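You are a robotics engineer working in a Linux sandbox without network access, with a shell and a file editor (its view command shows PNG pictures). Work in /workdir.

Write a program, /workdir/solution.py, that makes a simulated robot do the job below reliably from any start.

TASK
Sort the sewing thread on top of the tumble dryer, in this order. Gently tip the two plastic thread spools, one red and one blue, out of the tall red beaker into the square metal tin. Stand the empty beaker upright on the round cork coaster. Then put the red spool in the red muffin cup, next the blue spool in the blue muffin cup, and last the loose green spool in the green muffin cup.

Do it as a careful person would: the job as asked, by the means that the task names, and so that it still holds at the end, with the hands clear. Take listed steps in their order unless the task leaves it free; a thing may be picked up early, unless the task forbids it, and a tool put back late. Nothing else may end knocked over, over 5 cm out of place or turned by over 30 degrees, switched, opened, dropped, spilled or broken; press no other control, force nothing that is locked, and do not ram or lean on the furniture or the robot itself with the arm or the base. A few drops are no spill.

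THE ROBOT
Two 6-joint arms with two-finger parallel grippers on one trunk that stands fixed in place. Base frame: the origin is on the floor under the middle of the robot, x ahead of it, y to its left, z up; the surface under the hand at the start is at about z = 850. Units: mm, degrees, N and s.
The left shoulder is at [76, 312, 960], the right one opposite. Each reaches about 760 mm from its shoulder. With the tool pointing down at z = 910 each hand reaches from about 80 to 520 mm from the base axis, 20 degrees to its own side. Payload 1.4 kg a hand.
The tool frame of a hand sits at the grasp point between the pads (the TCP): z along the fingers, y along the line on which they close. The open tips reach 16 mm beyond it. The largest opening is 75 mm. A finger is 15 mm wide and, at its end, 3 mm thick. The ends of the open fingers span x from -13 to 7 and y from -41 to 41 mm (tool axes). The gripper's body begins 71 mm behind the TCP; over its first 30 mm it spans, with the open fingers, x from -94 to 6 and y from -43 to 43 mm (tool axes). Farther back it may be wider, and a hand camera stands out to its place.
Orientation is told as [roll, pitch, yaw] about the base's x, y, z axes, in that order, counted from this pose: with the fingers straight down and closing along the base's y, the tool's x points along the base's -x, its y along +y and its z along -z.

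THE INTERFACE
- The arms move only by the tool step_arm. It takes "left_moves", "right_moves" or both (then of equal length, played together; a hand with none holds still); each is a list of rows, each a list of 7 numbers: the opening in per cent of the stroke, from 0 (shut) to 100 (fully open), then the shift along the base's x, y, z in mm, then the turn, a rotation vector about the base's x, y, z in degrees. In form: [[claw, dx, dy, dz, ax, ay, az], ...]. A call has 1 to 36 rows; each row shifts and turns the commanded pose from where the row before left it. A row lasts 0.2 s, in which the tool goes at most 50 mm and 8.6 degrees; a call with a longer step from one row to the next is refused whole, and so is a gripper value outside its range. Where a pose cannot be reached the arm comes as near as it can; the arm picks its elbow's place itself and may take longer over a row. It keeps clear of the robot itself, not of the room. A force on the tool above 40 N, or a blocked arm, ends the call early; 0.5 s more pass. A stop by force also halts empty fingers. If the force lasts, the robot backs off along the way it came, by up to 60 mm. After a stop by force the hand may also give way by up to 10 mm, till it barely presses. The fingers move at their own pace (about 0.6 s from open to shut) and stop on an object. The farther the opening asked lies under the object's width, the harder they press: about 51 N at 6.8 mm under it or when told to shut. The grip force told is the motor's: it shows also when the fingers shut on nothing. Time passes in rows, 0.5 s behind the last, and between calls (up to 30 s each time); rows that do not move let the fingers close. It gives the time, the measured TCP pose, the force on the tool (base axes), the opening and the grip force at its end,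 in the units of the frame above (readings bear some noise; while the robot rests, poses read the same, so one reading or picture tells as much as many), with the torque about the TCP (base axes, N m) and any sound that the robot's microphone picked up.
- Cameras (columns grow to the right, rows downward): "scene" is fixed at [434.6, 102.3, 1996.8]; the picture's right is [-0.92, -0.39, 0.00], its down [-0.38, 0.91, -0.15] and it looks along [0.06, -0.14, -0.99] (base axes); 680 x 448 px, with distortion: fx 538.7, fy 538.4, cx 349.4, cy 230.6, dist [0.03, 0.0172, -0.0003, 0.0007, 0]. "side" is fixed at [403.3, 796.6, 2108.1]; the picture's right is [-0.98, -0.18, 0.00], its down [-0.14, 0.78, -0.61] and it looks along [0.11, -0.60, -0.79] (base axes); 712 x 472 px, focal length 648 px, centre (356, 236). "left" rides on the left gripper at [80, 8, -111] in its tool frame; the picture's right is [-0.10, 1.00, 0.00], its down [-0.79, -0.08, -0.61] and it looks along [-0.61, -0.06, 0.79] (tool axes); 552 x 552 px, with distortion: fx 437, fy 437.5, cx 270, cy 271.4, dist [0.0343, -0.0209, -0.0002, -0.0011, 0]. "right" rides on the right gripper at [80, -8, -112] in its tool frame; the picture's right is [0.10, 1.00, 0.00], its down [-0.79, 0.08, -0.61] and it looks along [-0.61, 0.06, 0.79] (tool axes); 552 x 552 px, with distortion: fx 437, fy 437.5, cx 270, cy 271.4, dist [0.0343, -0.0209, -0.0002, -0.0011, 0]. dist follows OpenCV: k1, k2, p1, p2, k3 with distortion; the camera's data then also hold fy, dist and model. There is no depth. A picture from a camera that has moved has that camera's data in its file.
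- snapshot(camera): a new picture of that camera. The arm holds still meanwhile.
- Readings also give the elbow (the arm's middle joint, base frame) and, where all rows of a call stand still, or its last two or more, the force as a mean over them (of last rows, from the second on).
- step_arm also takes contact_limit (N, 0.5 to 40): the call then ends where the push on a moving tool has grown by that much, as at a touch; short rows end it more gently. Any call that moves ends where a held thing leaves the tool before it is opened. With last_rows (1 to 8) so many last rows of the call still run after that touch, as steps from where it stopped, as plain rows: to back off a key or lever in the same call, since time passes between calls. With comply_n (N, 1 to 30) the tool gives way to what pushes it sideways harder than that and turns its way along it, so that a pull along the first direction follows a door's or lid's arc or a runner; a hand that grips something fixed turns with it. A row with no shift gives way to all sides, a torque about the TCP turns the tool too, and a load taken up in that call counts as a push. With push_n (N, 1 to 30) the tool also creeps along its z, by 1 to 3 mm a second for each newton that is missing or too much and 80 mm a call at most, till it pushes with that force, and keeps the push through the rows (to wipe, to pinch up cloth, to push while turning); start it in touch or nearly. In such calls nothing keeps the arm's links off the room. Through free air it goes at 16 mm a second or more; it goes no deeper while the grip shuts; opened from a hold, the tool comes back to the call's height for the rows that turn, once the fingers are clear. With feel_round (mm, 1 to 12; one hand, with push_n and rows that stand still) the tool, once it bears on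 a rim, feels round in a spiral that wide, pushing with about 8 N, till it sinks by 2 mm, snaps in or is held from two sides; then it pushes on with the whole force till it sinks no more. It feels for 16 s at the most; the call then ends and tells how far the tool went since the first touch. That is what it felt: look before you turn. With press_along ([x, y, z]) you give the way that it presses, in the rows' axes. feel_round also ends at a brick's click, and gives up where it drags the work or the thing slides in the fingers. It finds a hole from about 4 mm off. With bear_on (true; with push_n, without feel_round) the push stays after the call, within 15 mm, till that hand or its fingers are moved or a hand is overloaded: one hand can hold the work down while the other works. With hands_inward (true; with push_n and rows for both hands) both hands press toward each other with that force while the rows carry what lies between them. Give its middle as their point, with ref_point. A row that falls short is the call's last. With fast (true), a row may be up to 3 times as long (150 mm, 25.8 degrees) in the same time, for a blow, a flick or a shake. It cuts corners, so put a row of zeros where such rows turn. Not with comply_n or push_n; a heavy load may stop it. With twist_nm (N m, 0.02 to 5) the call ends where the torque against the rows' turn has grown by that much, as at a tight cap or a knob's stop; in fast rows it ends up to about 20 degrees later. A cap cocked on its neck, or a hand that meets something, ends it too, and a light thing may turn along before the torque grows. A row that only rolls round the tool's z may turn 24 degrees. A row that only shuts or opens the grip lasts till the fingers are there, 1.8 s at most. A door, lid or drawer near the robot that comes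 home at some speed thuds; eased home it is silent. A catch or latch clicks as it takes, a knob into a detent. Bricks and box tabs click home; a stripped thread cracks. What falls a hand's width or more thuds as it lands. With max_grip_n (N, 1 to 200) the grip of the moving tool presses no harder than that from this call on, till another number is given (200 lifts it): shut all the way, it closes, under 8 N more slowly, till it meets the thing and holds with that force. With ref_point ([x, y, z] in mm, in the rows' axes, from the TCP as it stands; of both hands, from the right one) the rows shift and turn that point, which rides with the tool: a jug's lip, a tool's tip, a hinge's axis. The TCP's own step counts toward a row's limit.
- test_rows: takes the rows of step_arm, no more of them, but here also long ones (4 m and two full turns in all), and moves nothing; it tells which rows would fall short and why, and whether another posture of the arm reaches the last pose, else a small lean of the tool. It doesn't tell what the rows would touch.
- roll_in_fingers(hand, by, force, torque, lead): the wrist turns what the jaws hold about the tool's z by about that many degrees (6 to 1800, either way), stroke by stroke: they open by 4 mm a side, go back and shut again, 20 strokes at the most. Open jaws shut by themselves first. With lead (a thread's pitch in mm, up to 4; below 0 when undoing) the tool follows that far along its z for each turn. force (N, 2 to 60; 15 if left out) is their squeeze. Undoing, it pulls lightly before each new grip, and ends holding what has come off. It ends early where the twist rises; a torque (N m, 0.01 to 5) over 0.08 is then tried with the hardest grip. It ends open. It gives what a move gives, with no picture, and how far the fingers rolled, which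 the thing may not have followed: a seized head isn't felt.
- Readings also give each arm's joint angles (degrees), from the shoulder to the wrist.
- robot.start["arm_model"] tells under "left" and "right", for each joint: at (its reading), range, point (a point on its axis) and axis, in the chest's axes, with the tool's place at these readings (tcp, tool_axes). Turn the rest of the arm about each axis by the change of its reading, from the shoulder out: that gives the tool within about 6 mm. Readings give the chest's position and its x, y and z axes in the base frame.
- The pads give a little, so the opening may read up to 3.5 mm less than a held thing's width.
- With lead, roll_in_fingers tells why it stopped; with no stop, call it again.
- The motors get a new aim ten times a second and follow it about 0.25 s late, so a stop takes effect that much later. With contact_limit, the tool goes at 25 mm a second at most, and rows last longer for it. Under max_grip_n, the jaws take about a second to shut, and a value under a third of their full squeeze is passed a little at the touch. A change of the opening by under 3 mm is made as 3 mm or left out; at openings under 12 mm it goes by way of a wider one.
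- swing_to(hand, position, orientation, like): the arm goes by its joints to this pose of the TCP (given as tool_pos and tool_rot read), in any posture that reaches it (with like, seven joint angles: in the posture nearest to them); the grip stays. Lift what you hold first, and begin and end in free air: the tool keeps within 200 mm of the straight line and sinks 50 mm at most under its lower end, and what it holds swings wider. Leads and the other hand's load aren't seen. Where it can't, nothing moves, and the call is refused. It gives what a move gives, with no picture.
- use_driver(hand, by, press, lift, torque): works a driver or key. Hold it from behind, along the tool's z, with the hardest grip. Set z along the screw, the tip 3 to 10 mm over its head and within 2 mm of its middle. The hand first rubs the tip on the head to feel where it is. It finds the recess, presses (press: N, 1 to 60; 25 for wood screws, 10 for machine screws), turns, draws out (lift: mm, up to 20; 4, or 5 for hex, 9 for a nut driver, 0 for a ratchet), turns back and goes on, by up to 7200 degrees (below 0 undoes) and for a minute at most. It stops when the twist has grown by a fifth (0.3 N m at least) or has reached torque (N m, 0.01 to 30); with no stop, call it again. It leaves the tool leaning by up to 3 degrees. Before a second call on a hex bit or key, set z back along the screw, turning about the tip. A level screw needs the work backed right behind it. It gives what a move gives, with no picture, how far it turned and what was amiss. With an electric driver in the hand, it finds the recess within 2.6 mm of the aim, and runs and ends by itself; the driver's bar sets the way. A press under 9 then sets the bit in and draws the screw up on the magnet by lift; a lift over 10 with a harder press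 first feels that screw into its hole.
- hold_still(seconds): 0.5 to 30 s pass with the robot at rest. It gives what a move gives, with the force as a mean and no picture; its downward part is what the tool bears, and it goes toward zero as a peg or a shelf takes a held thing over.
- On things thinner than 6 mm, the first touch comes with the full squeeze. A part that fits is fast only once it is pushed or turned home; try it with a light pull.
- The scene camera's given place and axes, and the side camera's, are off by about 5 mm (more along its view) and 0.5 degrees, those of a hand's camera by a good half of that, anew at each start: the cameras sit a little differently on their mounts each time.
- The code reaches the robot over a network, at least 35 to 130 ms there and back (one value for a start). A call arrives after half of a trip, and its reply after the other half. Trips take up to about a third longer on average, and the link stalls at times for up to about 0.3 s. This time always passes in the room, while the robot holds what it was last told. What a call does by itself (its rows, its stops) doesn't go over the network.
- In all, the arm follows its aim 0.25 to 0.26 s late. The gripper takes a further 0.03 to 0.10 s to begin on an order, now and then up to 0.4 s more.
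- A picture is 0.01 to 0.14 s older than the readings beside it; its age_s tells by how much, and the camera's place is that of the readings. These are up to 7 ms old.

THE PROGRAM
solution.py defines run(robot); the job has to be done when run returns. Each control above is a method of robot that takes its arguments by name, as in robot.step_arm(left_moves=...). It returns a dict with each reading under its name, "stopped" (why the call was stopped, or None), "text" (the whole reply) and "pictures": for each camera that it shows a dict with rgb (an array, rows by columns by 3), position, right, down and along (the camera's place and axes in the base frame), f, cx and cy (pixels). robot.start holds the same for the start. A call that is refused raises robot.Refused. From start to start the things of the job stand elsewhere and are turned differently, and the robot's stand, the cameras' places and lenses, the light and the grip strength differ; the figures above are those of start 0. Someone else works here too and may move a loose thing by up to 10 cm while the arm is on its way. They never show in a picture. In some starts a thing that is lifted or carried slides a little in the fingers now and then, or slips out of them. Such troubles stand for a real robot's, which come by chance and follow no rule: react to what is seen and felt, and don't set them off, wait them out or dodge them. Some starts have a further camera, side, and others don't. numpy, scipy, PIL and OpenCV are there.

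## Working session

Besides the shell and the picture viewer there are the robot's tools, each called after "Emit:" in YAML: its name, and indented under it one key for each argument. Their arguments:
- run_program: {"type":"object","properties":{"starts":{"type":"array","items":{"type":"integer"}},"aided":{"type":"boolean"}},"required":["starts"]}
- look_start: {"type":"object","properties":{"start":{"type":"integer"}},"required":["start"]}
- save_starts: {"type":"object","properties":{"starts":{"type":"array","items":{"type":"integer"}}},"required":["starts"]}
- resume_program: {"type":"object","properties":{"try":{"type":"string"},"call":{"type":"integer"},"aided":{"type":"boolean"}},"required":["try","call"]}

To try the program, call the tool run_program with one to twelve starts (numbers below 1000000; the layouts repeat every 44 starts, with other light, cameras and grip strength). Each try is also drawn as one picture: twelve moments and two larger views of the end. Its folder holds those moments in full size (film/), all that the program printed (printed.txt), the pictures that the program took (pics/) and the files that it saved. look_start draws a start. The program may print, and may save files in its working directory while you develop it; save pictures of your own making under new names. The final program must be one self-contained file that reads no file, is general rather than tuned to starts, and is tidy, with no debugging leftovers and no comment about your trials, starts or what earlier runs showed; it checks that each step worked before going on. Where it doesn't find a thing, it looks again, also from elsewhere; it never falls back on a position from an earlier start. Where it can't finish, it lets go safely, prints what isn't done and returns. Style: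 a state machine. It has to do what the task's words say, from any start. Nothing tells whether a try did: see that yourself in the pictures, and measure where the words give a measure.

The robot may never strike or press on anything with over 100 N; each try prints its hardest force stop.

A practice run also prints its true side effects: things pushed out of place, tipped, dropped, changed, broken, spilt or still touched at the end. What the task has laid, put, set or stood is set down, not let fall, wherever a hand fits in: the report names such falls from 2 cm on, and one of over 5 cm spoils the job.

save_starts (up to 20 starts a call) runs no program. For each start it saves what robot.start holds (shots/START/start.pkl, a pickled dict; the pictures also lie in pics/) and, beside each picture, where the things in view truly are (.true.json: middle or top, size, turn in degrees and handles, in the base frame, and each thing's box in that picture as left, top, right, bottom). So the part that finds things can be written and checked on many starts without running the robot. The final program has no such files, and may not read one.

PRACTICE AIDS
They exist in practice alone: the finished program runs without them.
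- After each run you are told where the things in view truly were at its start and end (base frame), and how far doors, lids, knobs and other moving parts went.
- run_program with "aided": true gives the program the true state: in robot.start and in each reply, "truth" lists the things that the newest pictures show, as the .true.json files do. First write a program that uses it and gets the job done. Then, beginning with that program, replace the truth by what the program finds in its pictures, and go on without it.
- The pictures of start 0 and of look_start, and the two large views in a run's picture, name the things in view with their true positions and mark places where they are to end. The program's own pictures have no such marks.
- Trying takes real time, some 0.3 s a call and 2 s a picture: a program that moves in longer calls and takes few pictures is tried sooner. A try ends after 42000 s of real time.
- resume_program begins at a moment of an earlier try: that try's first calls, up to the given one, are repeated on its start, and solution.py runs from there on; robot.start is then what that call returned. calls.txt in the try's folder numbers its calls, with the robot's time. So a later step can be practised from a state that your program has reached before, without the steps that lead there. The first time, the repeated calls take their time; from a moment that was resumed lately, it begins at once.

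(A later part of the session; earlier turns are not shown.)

```bash
cd /workdir; sed -n 78,94p src/p4*.py; cat src/p5*.py src/p6*.py
```

```text
                self.belief.reset((name, "joints"), [0.7, 0.7, 0.7, 2.5, 2.5, 2.5])
                self.belief.reset((name, "foot"), [6.0, 6.0, 6.0])
                self.belief.reset((name, "play"), JOINT_PLAY)
            else:
                self.belief.reset((name, "mount"), [4.0, 4.0, 8.0, 0.4, 0.4, 0.4])

    def pose(self, thing):
        return thing.pose_at(self.belief[thing.name])

    def spot(self, thing):
        return self.belief[thing.name][:2]

    def put(self, thing, place, rest=None, doubt=40.0):
        """Starts a thing's estimate anew at a place (x, y, yaw)."""
        thing.rest = thing.rest if rest is None else rest
        thing.located, thing.missing, thing.seen_near = True, False, False
        turned = thing is self.tin or thing.kind == "spool" and thing.lying


# ----------------------------------------------------------------------------------------------
# Moving an arm with soft joints
# ----------------------------------------------------------------------------------------------

# A pace is the greatest step of a row, in mm and in degrees.
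BRISK, STEADY, GENTLE, RAKING, TIPPING = (36.0, 7.0), (20.0, 5.0), (7.0, 2.5), (4.0, 2.0), (4.0, 1.0)
USUAL_TRAIL = np.array([0.22, 0.58, 0.48, 0.38, 0.33, 0.32])


class Setback(Exception):
    """A step did not go as planned, and the state machine has to take stock."""


def dense(knots, spacing=0.6):
    """Joint angles along a path that is straight in the joints between the knots."""
    return along(knots, spacing)


class Arm:
    """Drives one arm along joint paths, leading each joint by as much as it trails its command."""

    def __init__(self, robot, scene, hand):
        self.robot, self.scene, self.hand = robot, scene, hand
        self.command = read_pose(robot.start, hand)
        self.lead = np.zeros(6)
        self.trail = {1: USUAL_TRAIL.copy(), -1: -USUAL_TRAIL}
        self.held, self.hold = None, None
        self.note(robot.start)
        self.claw = min(100.0, 100.0 * self.gap / STROKE)

    def note(self, reply):
        self.joints = read_joints(reply, self.hand)
        self.gap = float(reply[self.hand + "_finger_gap"])

    @property
    def pose(self):
        return self.scene.tool(self.hand, self.joints)

    def is_at(self, joints):
        miss = step_between(tool_pose(self.hand, self.joints), tool_pose(self.hand, joints))
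        return norm(miss[:3]) < 16 and norm(miss[3:]) < 5

    def is_behind(self, joints):
        """Whether the tool comes to the pose of the joint angles by going straight ahead."""
        miss = step_between(np.eye(4), inverse(tool_pose(self.hand, self.joints)) @ tool_pose(self.hand, joints))
        return norm(miss[:2]) < 14 and -10 < miss[2] < 110 and norm(miss[3:]) < 5

    def balls(self, gap=None, touch=0.0):
        """The hand and what it holds, which may sink into other things by touch."""
        balls = hand_balls(self.gap if gap is None else gap)
        return np.vstack([balls, held_balls(self.held.kind, self.hold, -touch)]) if self.held else balls

    def send(self, poses, **options):
        """Commands the poses, one to a row; raises Setback if the robot stops short."""
        for first in range(0, len(poses), 36):
            batch = [self.command, *poses[first:first + 36]]
            rows = [[self.claw, *step_between(a, b).tolist()] for a, b in zip(batch, batch[1:])]
            reply = self.robot.step_arm(**{self.hand + "_moves": rows}, **options)
            self.note(reply)
            self.command = batch[-1]
            trouble = reply.get("stopped") or next((key for key in reply if "out of reach" in key), None)
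            if trouble:
                self.command, self.lead = read_pose(reply, self.hand), np.zeros(6)
                raise Setback(f"the {self.hand} arm stopped: {trouble}")

    def follow(self, knots, pace=BRISK, free=True, **options):
        """Eases along a path of joint angles; in free air it learns how far the joints trail."""
        start = self.joints
        path = dense([start, *knots])
        poses = tool_pose(self.hand, path)
        turns = Rotation.from_matrix(poses[1:, :3, :3] @ np.swapaxes(poses[:-1, :3, :3], 1, 2)).magnitude()
        effort = np.maximum(norm(np.diff(origin(poses), axis=0)) / pace[0], np.degrees(turns) / pace[1])
        done = np.r_[0.0, np.cumsum(effort + 1e-9)]
        speed = np.minimum(np.arange(1, int(done[-1]) + 4), 3.0)
        speed = np.minimum(speed, speed[::-1])
        speed = np.insert(speed, len(speed) // 2, [speed.max()] * int(speed.sum() < speed.max() * done[-1]))
        stops = np.cumsum(speed) / speed.sum() * done[-1]
        aims = np.stack([np.interp(stops, done, angles) for angles in path.T], -1)
        anchor, way, commands = start.copy(), np.zeros(6), []
        for i, joints in enumerate(aims):
            ahead = aims[min(i + 1, len(aims) - 1)] - anchor
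            going = np.abs(ahead) > 0.05
            way, anchor = np.where(going, np.sign(ahead), way), np.where(going, joints, anchor)
            lead = np.select([way > 0, way < 0], [self.trail[1], self.trail[-1]], self.lead)
            commands.append(joints + lead)
        self.send(self.bridged(tool_pose(self.hand, np.array(commands))), **options)
        self.lead = commands[-1] - self.joints
        if free:
            surprise = np.clip(self.lead - lead, -1.0, 1.0)
            for direction, trail in self.trail.items():
                trail += surprise * np.select([way == direction, way == -direction], [1.0, 0.4], 0.0)
                np.clip(trail, -2.5, 2.5, out=trail)

    def bridged(self, poses):
        """The poses, with more between any two that lie too far apart for one row."""
        result = [self.command]
        for pose in poses:
            start = result[-1]
            step = step_between(start, pose)
            count = int(max(norm(step[:3]) / 48.0, norm(step[3:]) / 8.3)) + 1
            for share in np.arange(1, count + 1) / count:
                between = nudge(step * share)
                between[:3, :3], between[:3, 3] = between[:3, :3] @ start[:3, :3], origin(between) + origin(start)
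                result.append(between)
        return result[1:]

    def settle(self, joints, within, free=True):
        """Corrects the arm until its tool is within some mm of where the joint angles put it."""
        for _ in range(4 if free else 1):
            miss = step_between(tool_pose(self.hand, self.joints), tool_pose(self.hand, joints))
            if norm(miss[:3]) < within and norm(miss[3:]) < within:
                break
            self.follow([joints], GENTLE, free)

    def anchor(self):
        """In free air, sets the robot's own command to ours, from which it parts at a stop."""
        angles = Rotation.from_matrix(self.command[:3, :3] * [-1, 1, -1]).as_euler("xyz", degrees=True)
        self.note(self.robot.swing_to(hand=self.hand, position=origin(self.command).tolist(), orientation=angles.tolist(),
                                      like=np.insert(self.joints, 2, 0.0).tolist()))

    def wait(self, seconds):
        self.note(self.robot.hold_still(seconds=seconds))

    def open(self, gap=STROKE):
        self.claw = min(100.0, 100.0 * gap / STROKE)
        self.send([self.command] * 2)

    def close(self, force):
        self.claw = 0.0
        self.send([self.command] * 5, max_grip_n=force)


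# ----------------------------------------------------------------------------------------------
# Planning: clear paths, viewpoints, grips, the pour and places to set things down
# ----------------------------------------------------------------------------------------------

AMPLE, BATCH = 30.0, 400
COUNTER_HEIGHT = 66.0
# Heights are known best, so room above a floor counts several times; a lying spool rolls aside.
FLOOR_EASE, SHOVE = 4.0, 6.0
GRIP_DEPTH, RELEASE, PRESS, RAKE_STROKE = 6.0, 6.0, 2.5, 28.0
RUN_OUT, RUN_WORTH, SLIDING_TILT = 150.0, 0.25, 112.0
HOME = np.array([285.0, 300.0, TOP + 200.0])
RAISE = np.array([0.0, -1.0, 0.0, 1.0, 0.0, 0.0])
Move = namedtuple("Move", "pose joints way sequel room merit gap")


class Planner:
    """Chooses among many candidate poses by reach, clearance and merit."""

    def __init__(self, scene):
        self.scene = scene
        self.outlooks = {}

    def room_at(self, points, radii, skip=()):
        """Distance of balls from the top, the counter beside it and the things, up to AMPLE."""
        height = points[..., 2] - TOP - radii
        counter = outside(self.scene.counter_edge - points[..., 1], points[..., 2] - TOP - COUNTER_HEIGHT)
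        room = np.minimum(np.minimum(FLOOR_EASE * height, counter - radii), AMPLE)
        radii = np.broadcast_to(radii, room.shape)
        for thing in self.scene.things:
            if thing.located and thing not in skip:
                pose = self.scene.pose(thing)
                corners = moved(pose, SKETCH[thing.kind])
                gaps = np.maximum(corners.min(0) - points, points - corners.max(0))
                near = np.maximum(np.maximum(gaps[..., 0], gaps[..., 1]), gaps[..., 2]) < np.maximum(room, 0) + radii
                local = moved(inverse(pose), points[near])
                distance = distance_to(thing.kind, local) - radii[near]
                if thing is self.scene.tin:
                    distance = np.minimum(distance, np.maximum(FLOOR_EASE * (height[near] - TIN_WALL), beyond_tin_wall(local)))
                elif thing.kind == "spool" and thing.lying:
                    shoved = distance_to("spool", np.abs(local) + [0.0, SHOVE, 0.0]) - radii[near]
                    distance = np.maximum(distance, np.minimum(0.3 * shoved, shoved))
                room[near] = np.minimum(room[near], distance)
        return room

    def room(self, arm, joints, balls, skip=()):
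        """Least clearance of the hand, its load and the forearm at each set of joint angles."""
        hand = moved(self.scene.tool(arm.hand, joints), balls[:, :3])
        _, elbow, forearm, wrist, _ = map(origin, arm_frames(arm.hand, joints))
        links = np.stack([(elbow + forearm) / 2, (elbow + 3 * forearm) / 4, forearm, wrist], -2)
        radii = np.r_[balls[:, 3], np.full(4, 48.0)]
        points = np.concatenate([hand, links], -2)
        other_hand = norm(points - (HOME + [-30.0, 10.0, 60.0]) * [1, -SIDE[arm.hand], 1]) - radii - 140.0
        return np.minimum(self.room_at(points, radii, skip), other_hand).min(-1)

    def ascent(self, arm, joints, balls):
        """Ever higher postures above a first one, as far as the way up is clear, and the room at each."""
        chain, rooms = [joints], [self.room(arm, joints[None], balls)[0]]
        for rise in (25.0, 25.0, 30.0, 40.0, 50.0, 60.0):
            upright, possible = self.scene.joints(arm.hand, shift(rise * UP) @ self.scene.tool(arm.hand, chain[-1]))
            reared = np.clip(chain[-1] + rise / 6 * RAISE, np.minimum(JOINT_LOW, joints), np.maximum(JOINT_HIGH, joints))
            higher = upright if possible and upright[2] > 30 else reared
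            room = self.room(arm, dense([chain[-1], higher], 1.0), balls)
            if room.min() < min(rooms[0] - 2.0, 6.0):
                break
            chain.append(higher)
            rooms.append(room[-1])
        return chain, np.array(rooms)

    def route(self, arm, goal, gap=None):
        """The shortest clear path to a goal among those that rise first and sink last, or None."""
        balls = arm.balls(gap)
        (up, up_rooms), (down, down_rooms) = self.ascent(arm, arm.joints, balls), self.ascent(arm, goal, balls)
        for i, j in sorted(np.ndindex(len(up), len(down)), key=sum):
            path = dense([up[i], down[j]], 1.2)
            tool = origin(tool_pose(arm.hand, path))
            need = np.minimum(up_rooms[i] + 0.25 * norm(tool - tool[0]), down_rooms[j] + 0.25 * norm(tool - tool[-1]))
            if (self.room(arm, path, balls) >= np.minimum(need - 1.0, 20.0)).all():
                return up[1:i + 1] + down[j::-1]
        return None

    def way_out(self, arm, offsets, skip=()):
        """Joint angles at the first of some offsets of the tool to which the way is as clear as any."""
        joints, possible = self.scene.joints(arm.hand, shift(np.array(offsets)) @ arm.pose)
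        goals = [*joints[possible], arm.joints + 6 * RAISE]
        rooms = [self.room(arm, dense([arm.joints, goal], 0.5), arm.balls(), skip).clip(None, 5.0) for goal in goals]
        scores = [room.min() + room[len(room) // 3:].min() - 0.3 * rank for rank, room in enumerate(rooms)]
        return goals[np.argmax(scores - 0.8 * strain(np.array(goals)))]

    def moves(self, arm, poses, merit, balls, need, entries=None, sequel=(), skip=(), enough=10.0, gap=None):
        """Yields the poses that can be had, best first.

        Each comes with the first clear way in among entries(pose), which are chains of offsets,
        and with the joint angles for the offsets of the sequel, which has to be clear as well.
        """
        joints, reachable = self.scene.joints(arm.hand, poses)
        lined_up = ramp(norm(norm(poses[:, :3, :3] - arm.pose[:3, :3])), 0.14, 0.07)
        merit = merit - 1.5 * strain(joints) - 0.01 * norm(joints - arm.joints) + 2.0 * lined_up
        order = np.flatnonzero(reachable)
        order = order[np.argsort(-merit[order])]
        waiting = []
        for first in range(0, len(order), BATCH):
            batch = order[first:first + BATCH]
            batch = batch[self.room(arm, joints[batch], balls[::-7], skip) >= need]
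            room = self.room(arm, joints[batch], balls, skip)
            waiting += [(merit[i] + min(r, enough), i, r) for i, r in zip(batch, room) if r >= need]
            waiting.sort()
            rivals = merit[order[first + BATCH]] + enough if first + BATCH < len(order) else -np.inf
            while waiting and waiting[-1][0] >= rivals:
                worth, index, clearance = waiting.pop()
                for entry in entries(poses[index]) if entries else [[0 * UP]]:
                    way, possible = self.scene.joints(arm.hand, shift(np.array([*entry, 0 * UP, *sequel])) @ poses[index])
                    if possible.all() and self.room(arm, dense(way), balls, skip).min() >= min(clearance - 1, need + 2):
                        yield Move(poses[index], joints[index], way[:len(entry)], way[len(entry) + 1:], clearance, worth, gap)
                        break

    def sight_room(self, cameras, target):
        """How far the lines from a target to some cameras keep from whatever else might hide it."""
        rays = target + unit(cameras - target)[:, None] * np.arange(25.0, 140.0, 4.0)[:, None]
        aimed_at = [thing for thing in self.scene.things if thing.located and thing is not self.scene.tin
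                    and norm(self.scene.spot(thing) - target[:2]) < 10]
        return self.room_at(rays, 0.0, aimed_at).min(-1)

    def lookout(self, arm, move, thing):
        """Joint angles at or somewhat behind a move's entry from which the hand's camera sees a spool."""
< truncated lines 276-338 >
...s):
        """Yields joint paths that roll the held beaker through the tilts over the tin, its lip low."""
        relief, balls, tin = self.relief(7.0), arm.balls(), self.scene.pose(self.scene.tin)
        big = balls[balls[:, 3] > 0]
        points = np.vstack([balls[::2, :3], (big[:, None, :3] + 0.7 * big[:, None, 3:] * CUBE).reshape(-1, 3)])

        def lowered(turned, lip, spot):
            """Tool poses with the lip over the spot and as low as there is room for, and the lip's height."""
            poses = shift(spot - np.einsum("...ij,...j->...i", turned[..., :3, :3], lip)) @ turned
            placed = moved(poses, points)
            cells = ((placed[..., :2] + [1.0, 701.0]) / 2).astype(int).clip(0, np.array(relief.shape) - 1)
            rise = (relief[cells[..., 0], cells[..., 1]] - placed[..., 2]).max(-1)
            return shift(rise[..., None] * UP) @ poses, rise

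        heading, pitch, way = grid(bearing(arm.hand, origin(tin)) + np.arange(-72, 73, 8), np.arange(-5, 41, 5), [-1, 1])
        rolls = np.arange(0.0, 181.0, 2.0)
        reached = np.maximum.accumulate(tilt(aim(0.0, pitch[:, None], way[:, None] * rolls) @ arm.hold), 1)
        rolls = way[:, None] * np.array([np.interp(tilts, row, rolls) for row in reached])
        turned = aim(heading[:, None], pitch[:, None], rolls)[reached[:, -1] > tilts[-1]]
        beaker = turned[:, -1] @ arm.hold
        lips = moved(arm.hold, BEAKER_HEIGHT * UP - BEAKER_MOUTH * unit(beaker[:, 2, :3] * [1, 1, 0]))
        which, across, down = grid(np.arange(len(turned)), np.arange(-56, 57, 14), np.arange(-56, 57, 14))
        spots = moved(tin, np.c_[across, down, 0 * across])
        fan = moved(turn(2, [-25, 0, 25]), unit(beaker[which, :3, 2] * [1, 1, 0]) @ tin[:3, :3])[..., :2]
        run = ((TIN_HALF - np.sign(fan) * np.c_[across, down]) / (np.abs(fan) + 1e-6)).min(-1).clip(None, RUN_OUT).mean(0)
        ends = spots + 60 * unit(beaker[which, :3, 2] * [1, 1, 0])
        reach = norm(ends[:, :2] - arm_foot("right")[:2])
        hopeful = run > 0.6 * RUN_OUT
        which, spots, run, reach = which[hopeful], spots[hopeful], run[hopeful], reach[hopeful]
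        poses, last = lowered(turned[which, -1], lips[which], spots)
        early = lowered(turned[which, np.searchsorted(tilts, SLIDING_TILT)], lips[which], spots)[1]
        joints, reachable = self.scene.joints(arm.hand, poses)
        merit = (RUN_WORTH * run - 0.4 * np.maximum(early, last) - 0.1 * last - 0.15 * np.maximum(reach - 570, 0)
                 - 0.03 * np.abs(joints[:, 4] - 90) - 4 * ramp(joints[:, 2], 55.0, 30.0))
        for i in np.argsort(-merit)[reachable[np.argsort(-merit)]][:300]:
            poses, rise = lowered(turned[which[i]], lips[which[i]], spots[i])
            spare = np.maximum.accumulate((rise + 15 * ramp(tilts, 100, 60))[::-1])[::-1] - rise
            joints, reachable = self.scene.joints(arm.hand, shift(spare[:, None] * UP) @ poses)
            if reachable.all() and joints[:, 2].min() > JOINT_LOW[2] + 8:
                yield joints

    def tin_shift(self, reach):
        """The shift that brings the tin's middle nearest to a reach from the right arm, as far as there is room."""
        scene, foot = self.scene, arm_foot("right") * [1, 1, 0]
        pose = scene.pose(scene.tin)
        others = [thing for thing in scene.things if thing.located and not scene.in_tin(thing)]
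        front = min([pose[0, 3] - 40, *(moved(scene.pose(thing), SKETCH[thing.kind])[:, 0].min() for thing in others)])
        inside = [thing for thing in scene.things if thing not in others]
        shifts = ring(1.0, 0.0, 36)[:, None] * np.arange(0.0, 261.0, 10.0)[:, None]
        room = self.room_at(moved(pose, tin_rim(20.0)) + shifts[..., None, :], 0.0, inside).min(-1)
        middles = origin(pose) * [1, 1, 0] + shifts
        free = np.cumprod((room >= np.minimum(room[:, :1] - 0.5, 14.0)) & (middles[..., 0] >= front + 40), 1)
        cost = np.maximum(norm(middles - foot) - reach, 0) + 0.3 * norm(shifts) + 0.5 * np.abs(shifts[..., 1]) + 1e3 * (1 - free)
        return shifts.reshape(-1, 3)[cost.argmin()]

    def tin_drags(self, arm, offset):
        """Pinches on the tin's wall by which it can be slid by an offset."""
        pose = self.scene.pose(self.scene.tin)
        wall, place, way, pitch = grid([0, 90, 180, 270], np.arange(-75, 76, 15), [90, -90], np.arange(34, 83, 6))
        poses = pose @ turn(2, wall) @ shift(TIN_HALF - TIN_WALL / 2, place, TIN_HEIGHT - 8.0) @ aim(way, pitch)
        lever = np.abs(np.cross(unit(offset), origin(poses) - origin(pose))[:, 2])
        for move in self.moves(arm, poses, -0.03 * lever, hand_balls(30.0), 4.0, gap=30.0, enough=8.0,
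                               entries=lambda at: steep_entries(at, 50.0, 28.0)):
            path, possible = self.scene.joints(arm.hand, shift(along([0 * UP, offset], 12.0)) @ move.pose)
            riders = [thing for thing in self.scene.things if self.scene.in_tin(thing)]
            if possible.all() and self.room(arm, path, hand_balls(0.0), riders).min() > 3.0:
                yield move._replace(sequel=path)

    def spool_grips(self, arm, spool, cup):
        """Yields grips on a spool, best first, rated also by how low they can let it go in a cup."""
        pose, yaw = self.scene.pose(spool), self.scene.belief[spool.name][2]
        floor = moved(pose, SKETCH["spool"])[:, 2].min()
        inward = 8 * unit((origin(self.scene.pose(self.scene.tin)) - origin(pose)) * [1, 1, 0])
        inward *= self.scene.in_tin(spool)
        lengthwise = np.array([1.0, 0.0, 0.0]) if spool.lying else UP

        def tool(heading, pitch, slide, skew=0.0, lean=0.0, side=0.0):
            return (shift(origin(pose)) @ turn(2, heading) @ shift(np.multiply.outer(slide, lengthwise)) @ turn(2, skew)
                    @ turn(0, lean) @ aim(0.0, pitch) @ shift(0.0, side, -GRIP_DEPTH))

        def grips(width, gap, headings, pitches, slides, skews=(0,), leans=(0,), sides=(0,)):
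            outlooks = np.array([[self.outlook(arm, cup, seated(inverse(tool(headings[0], pitch, slide)) @ pose), width)
                                  for slide in slides] for pitch in pitches])
            heading, skew, lean, side, i, j = grid(headings, skews, leans, sides, range(len(pitches)), range(len(slides)))
            poses = tool(heading, np.array(pitches)[i], np.array(slides)[j], skew, lean, side)
            between = np.array(grid([-7.0, 7.0], np.linspace(-gap / 2, gap / 2, 11), [16.0])).T
            rise = np.maximum(floor + 2.0 - moved(poses, between * [1, 1 + 6 / gap, 1])[..., 2].min(-1), 0.0)
            poses = shift(rise[:, None] * UP) @ poses
            shallow = rise * (1.0 if width == thick else 0.5)
            merit = (outlooks[i, j] - 0.05 * np.abs(lean) - 0.08 * np.abs(skew) - 0.1 * np.abs(side) - 0.15 * shallow
                     - 0.5 * np.maximum(shallow - 4, 0) - 0.06 * np.abs(np.array(slides)[j]))
            usable = (self.room_at(moved(poses, between), 0.0, [spool]).min(-1) > 0) & (shallow < 8) & np.isfinite(merit)
            return self.moves(arm, poses[usable], merit[usable], hand_balls(gap), -0.5, enough=6.0, gap=gap,
                              entries=lambda at: [[far + inward, near] for far, near in steep_entries(at, 48.0, 22.0)])

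        thick, long = 2 * SPOOL_FLANGE, 2 * SPOOL_HALF
        if spool.lying:
            pitches, slides, lengthways = np.arange(42, 92, 7), (-6, 0, 6), (yaw, yaw + 180)
            kinds = [grips(thick, thick + 18, lengthways, pitches, slides, (-24, -12, 0, 12, 24), (-10, 0, 10), (-4, 0, 4)),
                     grips(thick, thick + 8, lengthways, pitches, slides, (-20, -10, 0, 10, 20), (-20, -10, 0, 10, 20),
                           (-6, -4, -2, 0, 2, 4, 6)),
                     grips(long, long + 14, (yaw + 90, yaw - 90), pitches, (0,), (-16, -8, 0, 8, 16), (-10, 0, 10), (-3, 0, 3))]
        else:
            headings = bearing(arm.hand, origin(pose)) + np.arange(-90, 91, 15)
            kinds = [grips(thick, gap, headings, np.arange(36, 91, 9), (1, 6, 11)) for gap in (thick + 22, thick + 10)]
        return merge(*kinds, key=lambda move: -move.merit)

    def outlook(self, arm, cup, hold, width):
        """The merit of the best drop into a cup with a given hold; remembered while the cup stays."""
        spot, known = self.outlooks.get(cup, (np.inf, {}))
        if norm(self.scene.spot(cup) - spot) > 8:
            spot, known = self.outlooks[cup] = self.scene.spot(cup), {}
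        key = (*origin(hold).round(), *np.round(20 * hold[:3, 2] * np.sign(hold[:3, 2] @ [0.1, 1, 1])))
        if key not in known:
            known[key] = next((move.merit for move in self.cup_drops(arm, cup, hold, width, rough=True)), -np.inf)
        return known[key]

    def cup_drops(self, arm, cup, hold, width, rough=False):
        """Poses that hold a spool just above a cup's floor, with room to open the fingers."""
        floor = origin(self.scene.pose(cup)) + CUP_FLOOR * UP
        heading, pitch, roll = grid(bearing(arm.hand, floor) + np.array([0] if rough else [-30, -15, 0, 15, 30]),
                                    np.arange(6, 85, 6), np.arange(-60, 61, 30 if rough else 15))
        turned = aim(heading, pitch, roll)
        skin = moved(turned @ hold, SKIN["spool"])
        middle = origin(turned @ hold)
        low = np.average(skin, 1, np.broadcast_to(np.exp(-skin[..., 2:] / 12), skin.shape))
        anchor = np.c_[(middle + low)[:, :2] / 2, skin[..., 2].min(-1)]
        which, height, short = grid(np.arange(len(turned)), [5, 8, 11, 14, 18, 22, 28, 35], [0, 4, 8])
        back = unit((arm_foot(arm.hand) - floor) * [1, 1, 0])
        poses = shift(floor + height[:, None] * UP + short[:, None] * back - anchor[which]) @ turned[which]
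        slant = np.minimum(tilt(turned @ hold), 180 - tilt(turned @ hold))
        rest = SPOOL_FLANGE + (SPOOL_HALF - SPOOL_FLANGE) * ramp(slant, 30, 15)
        fall = poses[:, 2, 3] + (middle[:, 2] - rest)[which] - floor[2]
        merit = -0.15 * fall - 0.55 * np.maximum(fall - 14, 0) - 0.03 * np.abs(roll[which]) - 0.5 * short - 1.5
        balls = np.vstack([hand_balls(width + RELEASE), held_balls("spool", hold)])
        return self.moves(arm, poses, merit, balls, 1.5, entries=lambda at: steep_entries(at, 36.0, 14.0), enough=6.5)

    def freedom(self, spool):
        """Mean free distance round a spool, less what it lies beyond the right arm's easy reach."""
        middle, rays, steps = origin(self.scene.pose(spool)), ring(1.0, 0.0, 16), np.arange(0.0, 57.0, 2.0)
        extent = ((moved(self.scene.pose(spool), SKETCH["spool"]) - middle) @ rays.T).max(0)
        blocked = self.room_at(middle + rays[:, None] * steps[:, None], 0.0, [spool]) < 1.0
        free = np.where(blocked.any(1), steps[blocked.argmax(1)] - extent, AMPLE).clip(None, AMPLE)
        return free.mean() - 0.2 * max(norm(middle[:2] - arm_foot("right")[:2]) - 600, 0)

    def rake_ways(self, wanted, spools):
        """Spools and directions in which raking them gives the wanted spool more freedom, with that gain."""
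        def worth():
            return sum(self.freedom(spool) * (1.0 if spool is wanted else 0.4) for spool in spools)

        belief, now, found = self.scene.belief, worth(), []
        for spool in spools:
            block, place = belief.blocks[spool.name], belief[spool.name]
            for way in moved(turn(2, place[2]), ring(1.0, 0.0, 4 if spool.lying else 8)):
                gains = []
                for share in (0.4, 1.0):
                    belief.mean[block[:2]] = place[:2] + share * RAKE_STROKE * way[:2]
                    gains.append(worth() - now)
                belief.mean[block] = place
                if min(gains) > 0.3:
                    found.append((np.mean(gains), spool, way))
        return sorted(found, key=lambda option: -option[0])

    def rakes(self, arm, spool, way):
        """Yields poses from which a fingertip, set behind or on a spool, takes it along a direction."""
        pose = self.scene.pose(spool)
        floor, summit = np.sort(moved(pose, SKETCH["spool"])[:, 2])[[0, -1]]

        def top(points):
            x, y, z = np.moveaxis(moved(inverse(pose), points), -1, 0)
            if not spool.lying:
                return np.where(np.hypot(x, y) < SPOOL_FLANGE + 1, summit, floor + 8)
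            radius = np.where(np.abs(z) > SPOOL_HALF - 3, SPOOL_FLANGE, SPOOL_WAIST)
            flank = pose[2, 3] + np.sqrt(np.maximum(radius**2 - y**2, 0))
            return np.where((np.abs(y) < radius) & (np.abs(z) < SPOOL_HALF + 1), flank, floor + 8)

        def entries(at, gap):
            over = max(summit + 3 - moved(at, np.vstack(fingers(gap)))[:, 2].min(), 6.0)
            return [[far + 8 * way, near] for far, near in steep_entries(at, over + 24, over)]

        def strokes(gap, finger):
            heading, pitch, lean = grid(bearing(arm.hand, origin(pose)) + np.arange(-75, 76, 12.5), np.arange(38, 87, 8),
                                        np.arange(-24, 25, 12))
            turned = turn(2, heading) @ turn(0, lean) @ aim(0.0, pitch)
            which, behind, beside = grid(np.arange(len(turned)), [1, 3, 5, 7, 9, 11, 15, 19, 25], [-7, 0, 7])
            corner = moved(turned, np.array([[7.0, finger * gap / 2, 16.0]]))[which, 0]
            poses = shift(origin(pose) - np.outer(behind, way) + np.outer(beside, np.cross(UP, way)) - corner) @ turned[which]
            reachable = self.scene.joints(arm.hand, poses)[1]
            poses, lean = poses[reachable], lean[which][reachable]
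            tips = moved(poses, np.vstack(fingers(gap))[np.tile(FINGER[:, 2] > 6, 2)])
            heights = np.array([(top(tips + ahead * way) - tips[..., 2]).max(-1) for ahead in (0, 3, 6, 10)])
            touching = tips[..., 2].min(-1) + heights > floor + 9
            catch = heights.max(0) - heights[0]
            merit = 1.3 * np.minimum(catch, 7.0) + np.minimum(heights[1:] - heights[0], 0.0).mean(0) - 0.03 * np.abs(lean)
            usable = touching.any(0) & (merit > -2.0)
            poses = shift(np.outer(heights[0] - PRESS, UP)) @ poses
            return self.moves(arm, poses[usable], merit[usable], hand_balls(gap), -1.0, lambda at: entries(at, gap),
                              [RAKE_STROKE * way, RAKE_STROKE * way + 30 * UP], [spool], enough=3.0, gap=gap)

        return merge(strokes(38.0, 1), strokes(38.0, -1), strokes(0.0, 0), key=lambda move: -move.merit)


def steep_entries(pose, far, near):
    """Ways in from straight above, else from farther and farther back along the fingers."""
    return [np.outer([far, near], unit(UP - back * pose[:3, 2])) for back in (0.0, 0.4, 1.2)]


def seated(hold):
    """A spool's pose in the tool frame once the pads have centred it and squared it up."""
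    axis = hold[:3, 2] * ([0, 1, 0] if abs(hold[1, 2]) > 0.75 else [1, 0, 1])
    return shift(origin(hold) * [1, 0, 1]) @ turn(2, np.degrees(np.arctan2(axis[1], axis[0]))) @ turn(
        1, np.degrees(np.arccos(unit(axis)[2])))
```

```bash
cd /workdir; cat src/p7*.py
```

```text
# ----------------------------------------------------------------------------------------------
# The job
# ----------------------------------------------------------------------------------------------

GRIP_N = {"beaker": 25.0, "spool": 15.0, "tin": 40.0}
HELD_WIDTHS = {"beaker": [(56.0, 74.0)], "spool": [(18.0, 29.5), (34.0, 42.0)]}
POUR_TILTS = (124.0, 132.0, 140.0, 148.0)
TIN_TOO_FAR, TIN_NEAR = 655.0, 585.0
SEARCH_SPOTS = np.array(grid([470.0, 690.0], [-260.0, 0.0, 240.0])).T
MOST_SETBACKS, MOST_POURS, MOST_RAKES = 14, 4, 9


class Job:
    """The state machine. Each state is a method that does one step and returns the next state."""

    def __init__(self, robot):
        self.robot = robot
        self.scene = Scene(robot.start)
        self.planner = Planner(self.scene)
        self.arms = {hand: Arm(robot, self.scene, hand) for hand in SIDE}
        self.left, self.right = self.arms["left"], self.arms["right"]
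        self.fixed_cameras = [name for name in robot.start["pictures"] if name not in SIDE]
        self.tipped_spools = [self.scene.spools["red"], self.scene.spools["blue"]]
        self.tipped, self.poured, self.sorted = False, False, set()
        self.tin_offset = np.zeros(3)
        self.taken_by = {}
        self.count = Counter()

    def run(self):
        state = self.survey
        while state:
            try:
                state = state()
            except (Setback, self.robot.Refused) as trouble:
                print("Setback:", trouble)
                self.count["setbacks"] += 1
                if state != self.give_up:
                    state = self.recover if self.count["setbacks"] <= MOST_SETBACKS else self.give_up
                elif self.count["setbacks"] > MOST_SETBACKS + 4:
                    state = self.report

    # What is left to do ------------------------------------------------------------------------

    @property
    def colour(self):
        """The colour of the next spool to sort, or None."""
        return next((colour for colour in COLOURS if colour not in self.sorted), None)

    def beaker_is_home(self):
        scene = self.scene
        return (scene.beaker.located and scene.coaster.located and not scene.beaker.missing
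                and norm(scene.spot(scene.beaker) - scene.spot(scene.coaster)) < COASTER_RADIUS - BEAKER_FOOT - 2)

    # Looking -----------------------------------------------------------------------------------

    def look(self, camera):
        """Takes a picture and returns the things that it shows."""
        picture = Picture(self.robot.snapshot(camera=camera)["pictures"][camera])
        arm = self.arms.get(camera)
        if arm and arm.held and not self.scene.review_hold(camera, picture, arm):
            thing = arm.held
            self.drop_from_mind(arm)
            raise Setback(f"the {thing.name} is not in the hand")
        return self.scene.update(camera, picture, self.arms)

    def inspect(self, arm, target, distance, avoid=()):
        """Looks at a point with a hand's camera; returns the things seen."""
        for move in islice(self.planner.viewpoints(arm, target, distance, avoid), 10):
            if self.travel(arm, move.joints, None if arm.held else STROKE):
                return self.look(arm.hand)
        return []

    def examine(self, arm, thing, distance):
        """Looks at a thing from near by, and from elsewhere if that doesn't show it."""
        places = []
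        for _ in range(3):
            self.find(thing)
            if thing in self.inspect(arm, origin(self.scene.pose(thing)), distance, places):
                return
            places.append(origin(arm.pose @ self.scene.eye(arm.hand)))
        self.find(thing)

    def seek(self, thing, spots):
        """Looks for a thing with all cameras, then over each spot; returns whether it was seen."""
        for arm in self.arms.values():
            self.park(arm)
        if any(thing in self.look(name) for name in [*self.fixed_cameras, *SIDE]):
            return True
        for spot in spots:
            for arm in sorted(self.arms.values(), key=lambda arm: norm(spot - arm_foot(arm.hand)[:2])):
                if not arm.held and norm(spot - arm_foot(arm.hand)[:2]) < 780:
                    if thing in self.inspect(arm, np.r_[spot, TOP], 340.0):
                        return True
                    self.park(arm)
        return False

    def find(self, thing):
        """Makes sure that a thing's place is known."""
        if thing.located and not thing.missing:
            return
        last = self.scene.spot(thing) if thing.located else thing.hint
        spots = SEARCH_SPOTS if last is None else [last, *sorted(SEARCH_SPOTS, key=lambda spot: norm(spot - last))]
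        if not self.seek(thing, spots):
            self.count["setbacks"] += 3
            raise Setback(f"the {thing.name} is nowhere to be seen")

    def confirm(self, arm, thing):
        """Checks from where the hand is that a thing is still in its place, or finds it anew."""
        if not any(thing in self.look(name) for name in [arm.hand, *self.fixed_cameras]):
            self.find(thing)

    # Moving ------------------------------------------------------------------------------------

    def travel(self, arm, joints, gap=None):
        """Goes by a clear route, if there is one, and sets an empty hand's opening on the way."""
        other = self.right if arm is self.left else self.left
        if origin(tool_pose(arm.hand, joints))[0] > HOME[0] + 30:
            self.park(other)
        route = self.planner.route(arm, joints, max(arm.gap, gap or 0.0))
        if route is None:
            return False
        if gap is not None:
            arm.claw = 100.0 * gap / STROKE
        arm.follow(route, STEADY if arm.held else BRISK)
        return True

    def park(self, arm):
        """Takes a hand up and back to its own side, from where its camera overlooks the top."""
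        side = SIDE[arm.hand]
        home = solve_joints(arm.hand, shift(HOME * [1, side, 1]) @ aim(-25.0 * side, 45.0 if arm.held else 66.0))[0]
        if not arm.is_at(home) and not self.travel(arm, home, None if arm.held else STROKE):
            arm.follow([np.clip(arm.joints + 20 * RAISE, JOINT_LOW, JOINT_HIGH), home], STEADY)

    def back_off(self, arm, length, skip=()):
        """Leaves a tight place upwards, or back along the fingers where that is clearer."""
        ways = [way[0] for way in steep_entries(arm.pose, length, 0.0)]
        arm.follow([self.planner.way_out(arm, ways, skip)], GENTLE)

    def line_up(self, arm, thing, plan):
        """Goes before the best move that plan() yields and looks from there, till the plan holds; None if none."""
        drift = np.inf
        for looks in range(6):
            for move in islice(plan(), 10):
                lookout = self.planner.lookout(arm, move, thing)
                if looks and (arm.is_at(lookout) or arm.is_behind(move.way[0])):
                    if move.gap is not None and abs(move.gap - arm.gap) > 3:
                        arm.open(move.gap)
                    return move
                if self.travel(arm, lookout, move.gap):
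                    break
            else:
                return None
            if looks >= 2 and drift < 8:
                return move
            arm.settle(lookout, 4.0)
            before = self.scene.spot(thing)
            self.confirm(arm, thing)
            drift = norm(self.scene.spot(thing) - before)
        raise Setback(f"the place of the {thing.name} doesn't settle")

    def go_in(self, arm, move):
        """Follows a move's way in, truing the arm up before the last stretch; returns the height missed."""
        arm.follow(move.way[:1], GENTLE)
        arm.settle(move.way[0], 2.5)
        if len(move.way) > 1:
            arm.follow(move.way[1:], GENTLE)
        arm.settle(move.way[-1], 1.2)
        arm.follow([move.joints], GENTLE, free=False)
        arm.settle(move.joints, 1.5, free=False)
        return arm.pose[2, 3] - move.pose[2, 3]

    def take(self, arm, thing, move):
        """Goes in, grips and lifts a thing, checking by the fingers' gap and by sight that it is held."""
        if self.go_in(arm, move) > 5.0:
            raise Setback(f"something is in the way of the grip on the {thing.name}")
        arm.close(GRIP_N[thing.kind])
        hold = inverse(arm.pose) @ self.scene.pose(thing)
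        if not self.has_width(arm, thing):
            raise Setback(f"the fingers missed the {thing.name}")
        arm.held, arm.hold = thing, seated(hold) if thing.kind == "spool" else shift(0.0, -hold[1, 3], 0.0) @ hold
        thing.located, self.taken_by[thing] = False, move
        self.back_off(arm, 30.0 if thing is self.scene.beaker else 50.0)
        self.check_hold(arm)
        self.look(arm.hand)

    def has_width(self, arm, thing):
        return any(low < arm.gap < high for low, high in HELD_WIDTHS[thing.kind])

    def check_hold(self, arm):
        if not self.has_width(arm, arm.held):
            raise Setback(f"the {arm.held.name} has slipped out of the fingers")

    def drop_from_mind(self, arm):
        self.scene.lose(arm.held, origin(arm.pose))
        arm.held = None

    def slide_tin(self, offset):
        """Pinches the tin's wall and slides it along the top; returns whether a hand could do so."""
        scene, tin = self.scene, self.scene.tin
        best = {arm: next(self.planner.tin_drags(arm, offset), None) for arm in self.arms.values() if not arm.held}
        arm = max((arm for arm in best if best[arm]), key=lambda arm: best[arm].merit, default=None)
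        move = arm and self.line_up(arm, tin, lambda: self.planner.tin_drags(arm, offset))
        if not move:
            return False
        if self.go_in(arm, move) > 8.0:
            raise Setback("something is in the way of the grip on the tin")
        start, riders = scene.spot(tin), [thing for thing in scene.things if scene.in_tin(thing)]
        arm.close(GRIP_N["tin"])
        gripped = origin(arm.pose)
        try:
            arm.follow(move.sequel, GENTLE, free=False)
            arm.settle(move.sequel[-1], 3.0, free=False)
        finally:
            self.tin_offset += (origin(arm.pose) - gripped) * [1, 1, 0]
            for thing in riders:
                scene.slide(thing, origin(arm.pose) - gripped, 7.0)
        expected = scene.spot(tin)
        arm.open(move.gap)
        self.back_off(arm, 50.0)
        self.park(arm)
        for name in [*self.fixed_cameras, *SIDE]:
            self.look(name)
        self.tin_offset[:2] += scene.spot(tin) - expected
        if norm(scene.spot(tin) - start) < 0.3 * norm(offset):
            raise Setback("the tin did not come along")
        return True

    # States ------------------------------------------------------------------------------------

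    def survey(self):
        for name in self.fixed_cameras:
            self.scene.update(name, Picture(self.robot.start["pictures"][name]), self.arms)
        for hand, arm in self.arms.items():
            self.scene.follow_hand(hand, Picture(self.robot.start["pictures"][hand]), arm)
            pose = read_pose(self.robot.start, hand)
            rises = np.linspace(0.0, max(TOP + 150.0 - pose[2, 3], 0.0), 6)[1:]
            arm.follow(solve_joints(hand, shift(rises[:, None] * UP) @ pose)[0], STEADY)
            self.park(arm)
        for name in [*self.fixed_cameras, *SIDE]:
            self.look(name)
        return self.take_stock

    def take_stock(self):
        """Makes sure that all places are known, and picks the first step that is still to be done."""
        scene = self.scene
        held = [arm.held for arm in self.arms.values()]
        for thing in scene.things:
            if thing.kind != "spool" and thing not in held:
                self.find(thing)
        if self.tipped:
            return self.check_pour
        if self.left.held:
            return self.stand_beaker if self.poured else self.pour
        if not self.poured:
            far = norm(scene.spot(scene.tin) - arm_foot("right")[:2]) > TIN_TOO_FAR
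            return self.draw_tin if far and self.count["draws"] < 2 else self.take_beaker
        if self.right.held:
            return self.put_spool
        if not self.beaker_is_home():
            return self.take_beaker
        if self.colour:
            return self.take_spool
        return self.return_tin if norm(self.tin_offset) > 20 and self.count["returns"] < 3 else self.finish

    def draw_tin(self):
        """Brings a far tin within reach; it is put back at the end."""
        self.count["draws"] += 1
        scene = self.scene
        offset = self.planner.tin_shift(min(TIN_NEAR, norm(scene.spot(scene.tin) - arm_foot("right")[:2]) - 50))
        if norm(offset) > 15:
            self.slide_tin(offset)
        return self.take_stock

    def take_beaker(self):
        """Grips the beaker from the side, after a close look at the coaster, which it will hide."""
        arm, beaker = self.left, self.scene.beaker
        if not self.scene.coaster.seen_near:
            self.inspect(arm, origin(self.scene.pose(self.scene.coaster)), 250.0)
        self.examine(arm, beaker, 330.0)
        move = self.line_up(arm, beaker, lambda: self.planner.beaker_grips(arm))
        if not move:
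            raise Setback("there is no way to grip the beaker")
        self.take(arm, beaker, move)
        return self.take_stock

    def pour(self):
        """Tips the beaker over the tin with its lip low; farther each time that a spool has stayed inside."""
        arm, scene = self.left, self.scene
        if self.count["pours"] >= MOST_POURS:
            print("The spools don't come out of the beaker.")
            return self.give_up
        for _ in range(3):
            place, hold = scene.belief["tin"], arm.hold
            plans = ((tilts, path) for steepest in POUR_TILTS[2 * self.count["pours"]::-1]
                     for tilts in [np.arange(40.0, steepest + 1, 4.0)] for path in islice(self.planner.pours(arm, tilts), 10))
            tilts, path = next(((tilts, path) for tilts, path in plans if self.travel(arm, path[0])), (None, None))
            if path is None:
                raise Setback("there is no way to tip the beaker over the tin")
            self.confirm(arm, scene.tin)
            if norm(scene.belief["tin"] - place) < 5 and arm.hold is hold:
                break
        else:
            raise Setback("the place of the tin doesn't settle")
        self.count["pours"] += 1
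        self.tipped = True
        for spool in self.tipped_spools:
            scene.lose(spool, scene.spot(scene.tin))
        arm.follow(path[tilts <= 96], (12.0, 4.0))
        arm.settle(path[tilts <= 96][-1], 2.0)
        arm.follow(path[tilts > 96], TIPPING)
        arm.wait(1.0)
        self.back_off(arm, 50.0)
        self.check_hold(arm)
        return self.take_stock

    def check_pour(self):
        """Looks whether both spools have come out."""
        self.poured = all(spool.located or self.seek(spool, [self.scene.spot(self.scene.tin)]) for spool in self.tipped_spools)
        self.tipped = False
        return self.take_stock

    def stand_beaker(self):
        arm, scene = self.left, self.scene
        move = self.line_up(arm, scene.coaster, lambda: self.planner.beaker_stands(
            arm, np.r_[scene.spot(scene.coaster), TOP + COASTER_HEIGHT]))
        if not move:
            raise Setback("there is no way to stand the beaker on the coaster")
        self.set_beaker_down(move, TOP + COASTER_HEIGHT)
        self.look(arm.hand)
        self.park(arm)
        self.confirm(arm, scene.beaker)
        if not self.beaker_is_home():
            raise Setback("the beaker is not in the middle of the coaster")
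        return self.take_stock

    def set_beaker_down(self, move, height):
        arm, beaker = self.left, self.scene.beaker
        self.go_in(arm, move)
        arm.follow([self.scene.joints(arm.hand, shift(-2.0 * UP) @ move.pose)[0]], GENTLE, free=False)
        self.check_hold(arm)
        self.scene.put(beaker, [*origin(arm.pose @ arm.hold)[:2], 0.0], shift(height * UP), 4.0)
        arm.held = None
        arm.open(STROKE)
        back = [-65 * unit(arm.pose[:3, 2] * [1, 1, steep]) for steep in (0.5, 1.0)]
        arm.follow([self.planner.way_out(arm, back, [beaker])], GENTLE)

    def take_spool(self):
        """Picks the next spool up, unless it first has to be freed from a wall or from the other."""
        arm, spool, cup = self.right, self.scene.spools[self.colour], self.scene.cups[self.colour]
        self.examine(arm, spool, 210.0)
        best = next(self.planner.spool_grips(arm, spool, cup), None)
        wanted = 1.0 - 2.0 * self.count[spool, "rakes"] if self.scene.in_tin(spool) else -np.inf
        if not best or best.merit < wanted:
            return self.free_spool
        move = self.line_up(arm, spool, lambda: self.planner.spool_grips(arm, spool, cup))
        if not move:
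            return self.free_spool
        self.take(arm, spool, move)
        return self.put_spool

    def free_spool(self):
        """Rakes a spool, or the one in its way, into the open; else draws the tin nearer."""
        scene, wanted = self.scene, self.scene.spools[self.colour]
        self.count[wanted, "rakes"] += 1
        if self.count[wanted, "rakes"] > MOST_RAKES:
            raise Setback(f"the {wanted.name} can't be freed")
        near = [spool for spool in scene.spools.values() if spool.located and norm(scene.spot(spool) - scene.spot(wanted)) < 70]
        options = []
        for gain, spool, way in self.planner.rake_ways(wanted, near)[:3]:
            for arm, bonus in ((self.right, 2.5), (self.left, 0.0)):
                move = next(self.planner.rakes(arm, spool, way), None)
                if move:
                    options.append((0.7 * gain + min(move.merit, 8.0) + bonus, arm, spool, way))
        if not options or self.count[wanted, "rakes"] % 4 == 0:
            return self.draw_tin if scene.in_tin(wanted) else self.take_spool
        _, arm, spool, way = max(options, key=lambda option: option[0])
        place = scene.spot(spool)
        move = self.line_up(arm, spool, lambda: self.planner.rakes(arm, spool, way) if norm(scene.spot(spool) - place) < 12 else [])
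        if move:
            self.go_in(arm, move._replace(room=0.0))
            arm.follow(move.sequel[:1], RAKING, free=False)
            arm.follow(move.sequel[1:], GENTLE)
            scene.slide(spool, 0.6 * RAKE_STROKE * way, 15.0)
            scene.belief.loosen("tin", [3.0, 3.0, 2.0])
        return self.take_spool

    def put_spool(self):
        """Lowers the held spool into its cup, lets go, and checks that it lies nowhere else."""
        arm, scene, spool = self.right, self.scene, self.right.held
        cup, width = scene.cups[spool.colour], 2 * (SPOOL_FLANGE if arm.gap < 32 else SPOOL_HALF)
        move = self.line_up(arm, cup, lambda: self.planner.cup_drops(arm, cup, arm.hold, width))
        if not move:
            raise Setback(f"there is no way to reach into the {cup.name}")
        self.go_in(arm, move)
        self.check_hold(arm)
        arm.held = None
        scene.lose(spool, scene.spot(cup))
        arm.open(width + RELEASE)
        arm.follow(move.way[::-1], GENTLE)
        arm.open(width + 4 * RELEASE)
        if arm.gap < width + 2 * RELEASE:
            self.shed_cup(arm, move, width)
        self.inspect(arm, origin(scene.pose(cup)), 230.0)
        if spool.located:
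            raise Setback(f"the {spool.name} has missed its cup")
        self.sorted.add(spool.colour)
        spool.sought = False
        return self.take_stock

    def shed_cup(self, arm, move, width):
        """Sets a cup back that the opening fingers have caught from inside."""
        arm.follow([*move.way, move.joints], GENTLE, free=False)
        arm.open(width + 1.0)
        arm.follow(move.way[::-1], GENTLE)

    def return_tin(self):
        self.count["returns"] += 1
        if not any(self.slide_tin(-share * self.tin_offset) for share in (1.0, 0.85, 0.6)):
            raise Setback("there is no way to put the tin back")
        return self.take_stock

    def finish(self):
        """Takes the hands clear, and looks whether all that was done still holds."""
        for arm in self.arms.values():
            self.park(arm)
        for name in [*self.fixed_cameras, "left"]:
            self.look(name)
        return self.report if self.beaker_is_home() else self.take_stock

    def recover(self):
        """Lets go of anything that isn't properly held, withdraws, and looks round."""
        for arm in self.arms.values():
            arm.wait(0.5)
            if arm.held and not self.has_width(arm, arm.held):
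                self.drop_from_mind(arm)
            if arm.pose[2, 3] < TOP + 130:
                if not arm.held:
                    arm.open(min(max(arm.gap + 8, 34.0), STROKE))
                self.back_off(arm, 60.0)
            self.park(arm)
            arm.anchor()
        for thing in self.scene.things:
            if thing.located:
                self.scene.belief.loosen(thing.name, [3.0, 3.0, 0.0])
        for name in [*self.fixed_cameras, *SIDE]:
            self.look(name)
        return self.take_stock

    def give_up(self):
        """Sets down what is held where it was taken from, and takes the hands clear."""
        for arm in self.arms.values():
            if arm.held and self.has_width(arm, arm.held):
                move = self.taken_by[arm.held]
                self.travel(arm, self.scene.joints(arm.hand, shift(30 * UP) @ move.pose)[0])
                arm.follow([move.joints], GENTLE, free=False)
                arm.held = None
                arm.open(move.gap)
                arm.follow(move.way[::-1], GENTLE)
            arm.held = None
            self.park(arm)
        if norm(self.tin_offset) > 20:
            self.slide_tin(-self.tin_offset)
        return self.report

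    def report(self):
        left = [] if self.poured else ["the spools are not tipped into the tin"]
        left += [] if self.beaker_is_home() else ["the beaker is not on the coaster"]
        left += [f"the {colour} spool is not in its cup" for colour in COLOURS if colour not in self.sorted]
        left += [] if norm(self.tin_offset) < 40 else ["the tin is not back in its place"]
        print("Not done: " + "; ".join(left) + "." if left else "Done.")


def run(robot):
    Job(robot).run()
```

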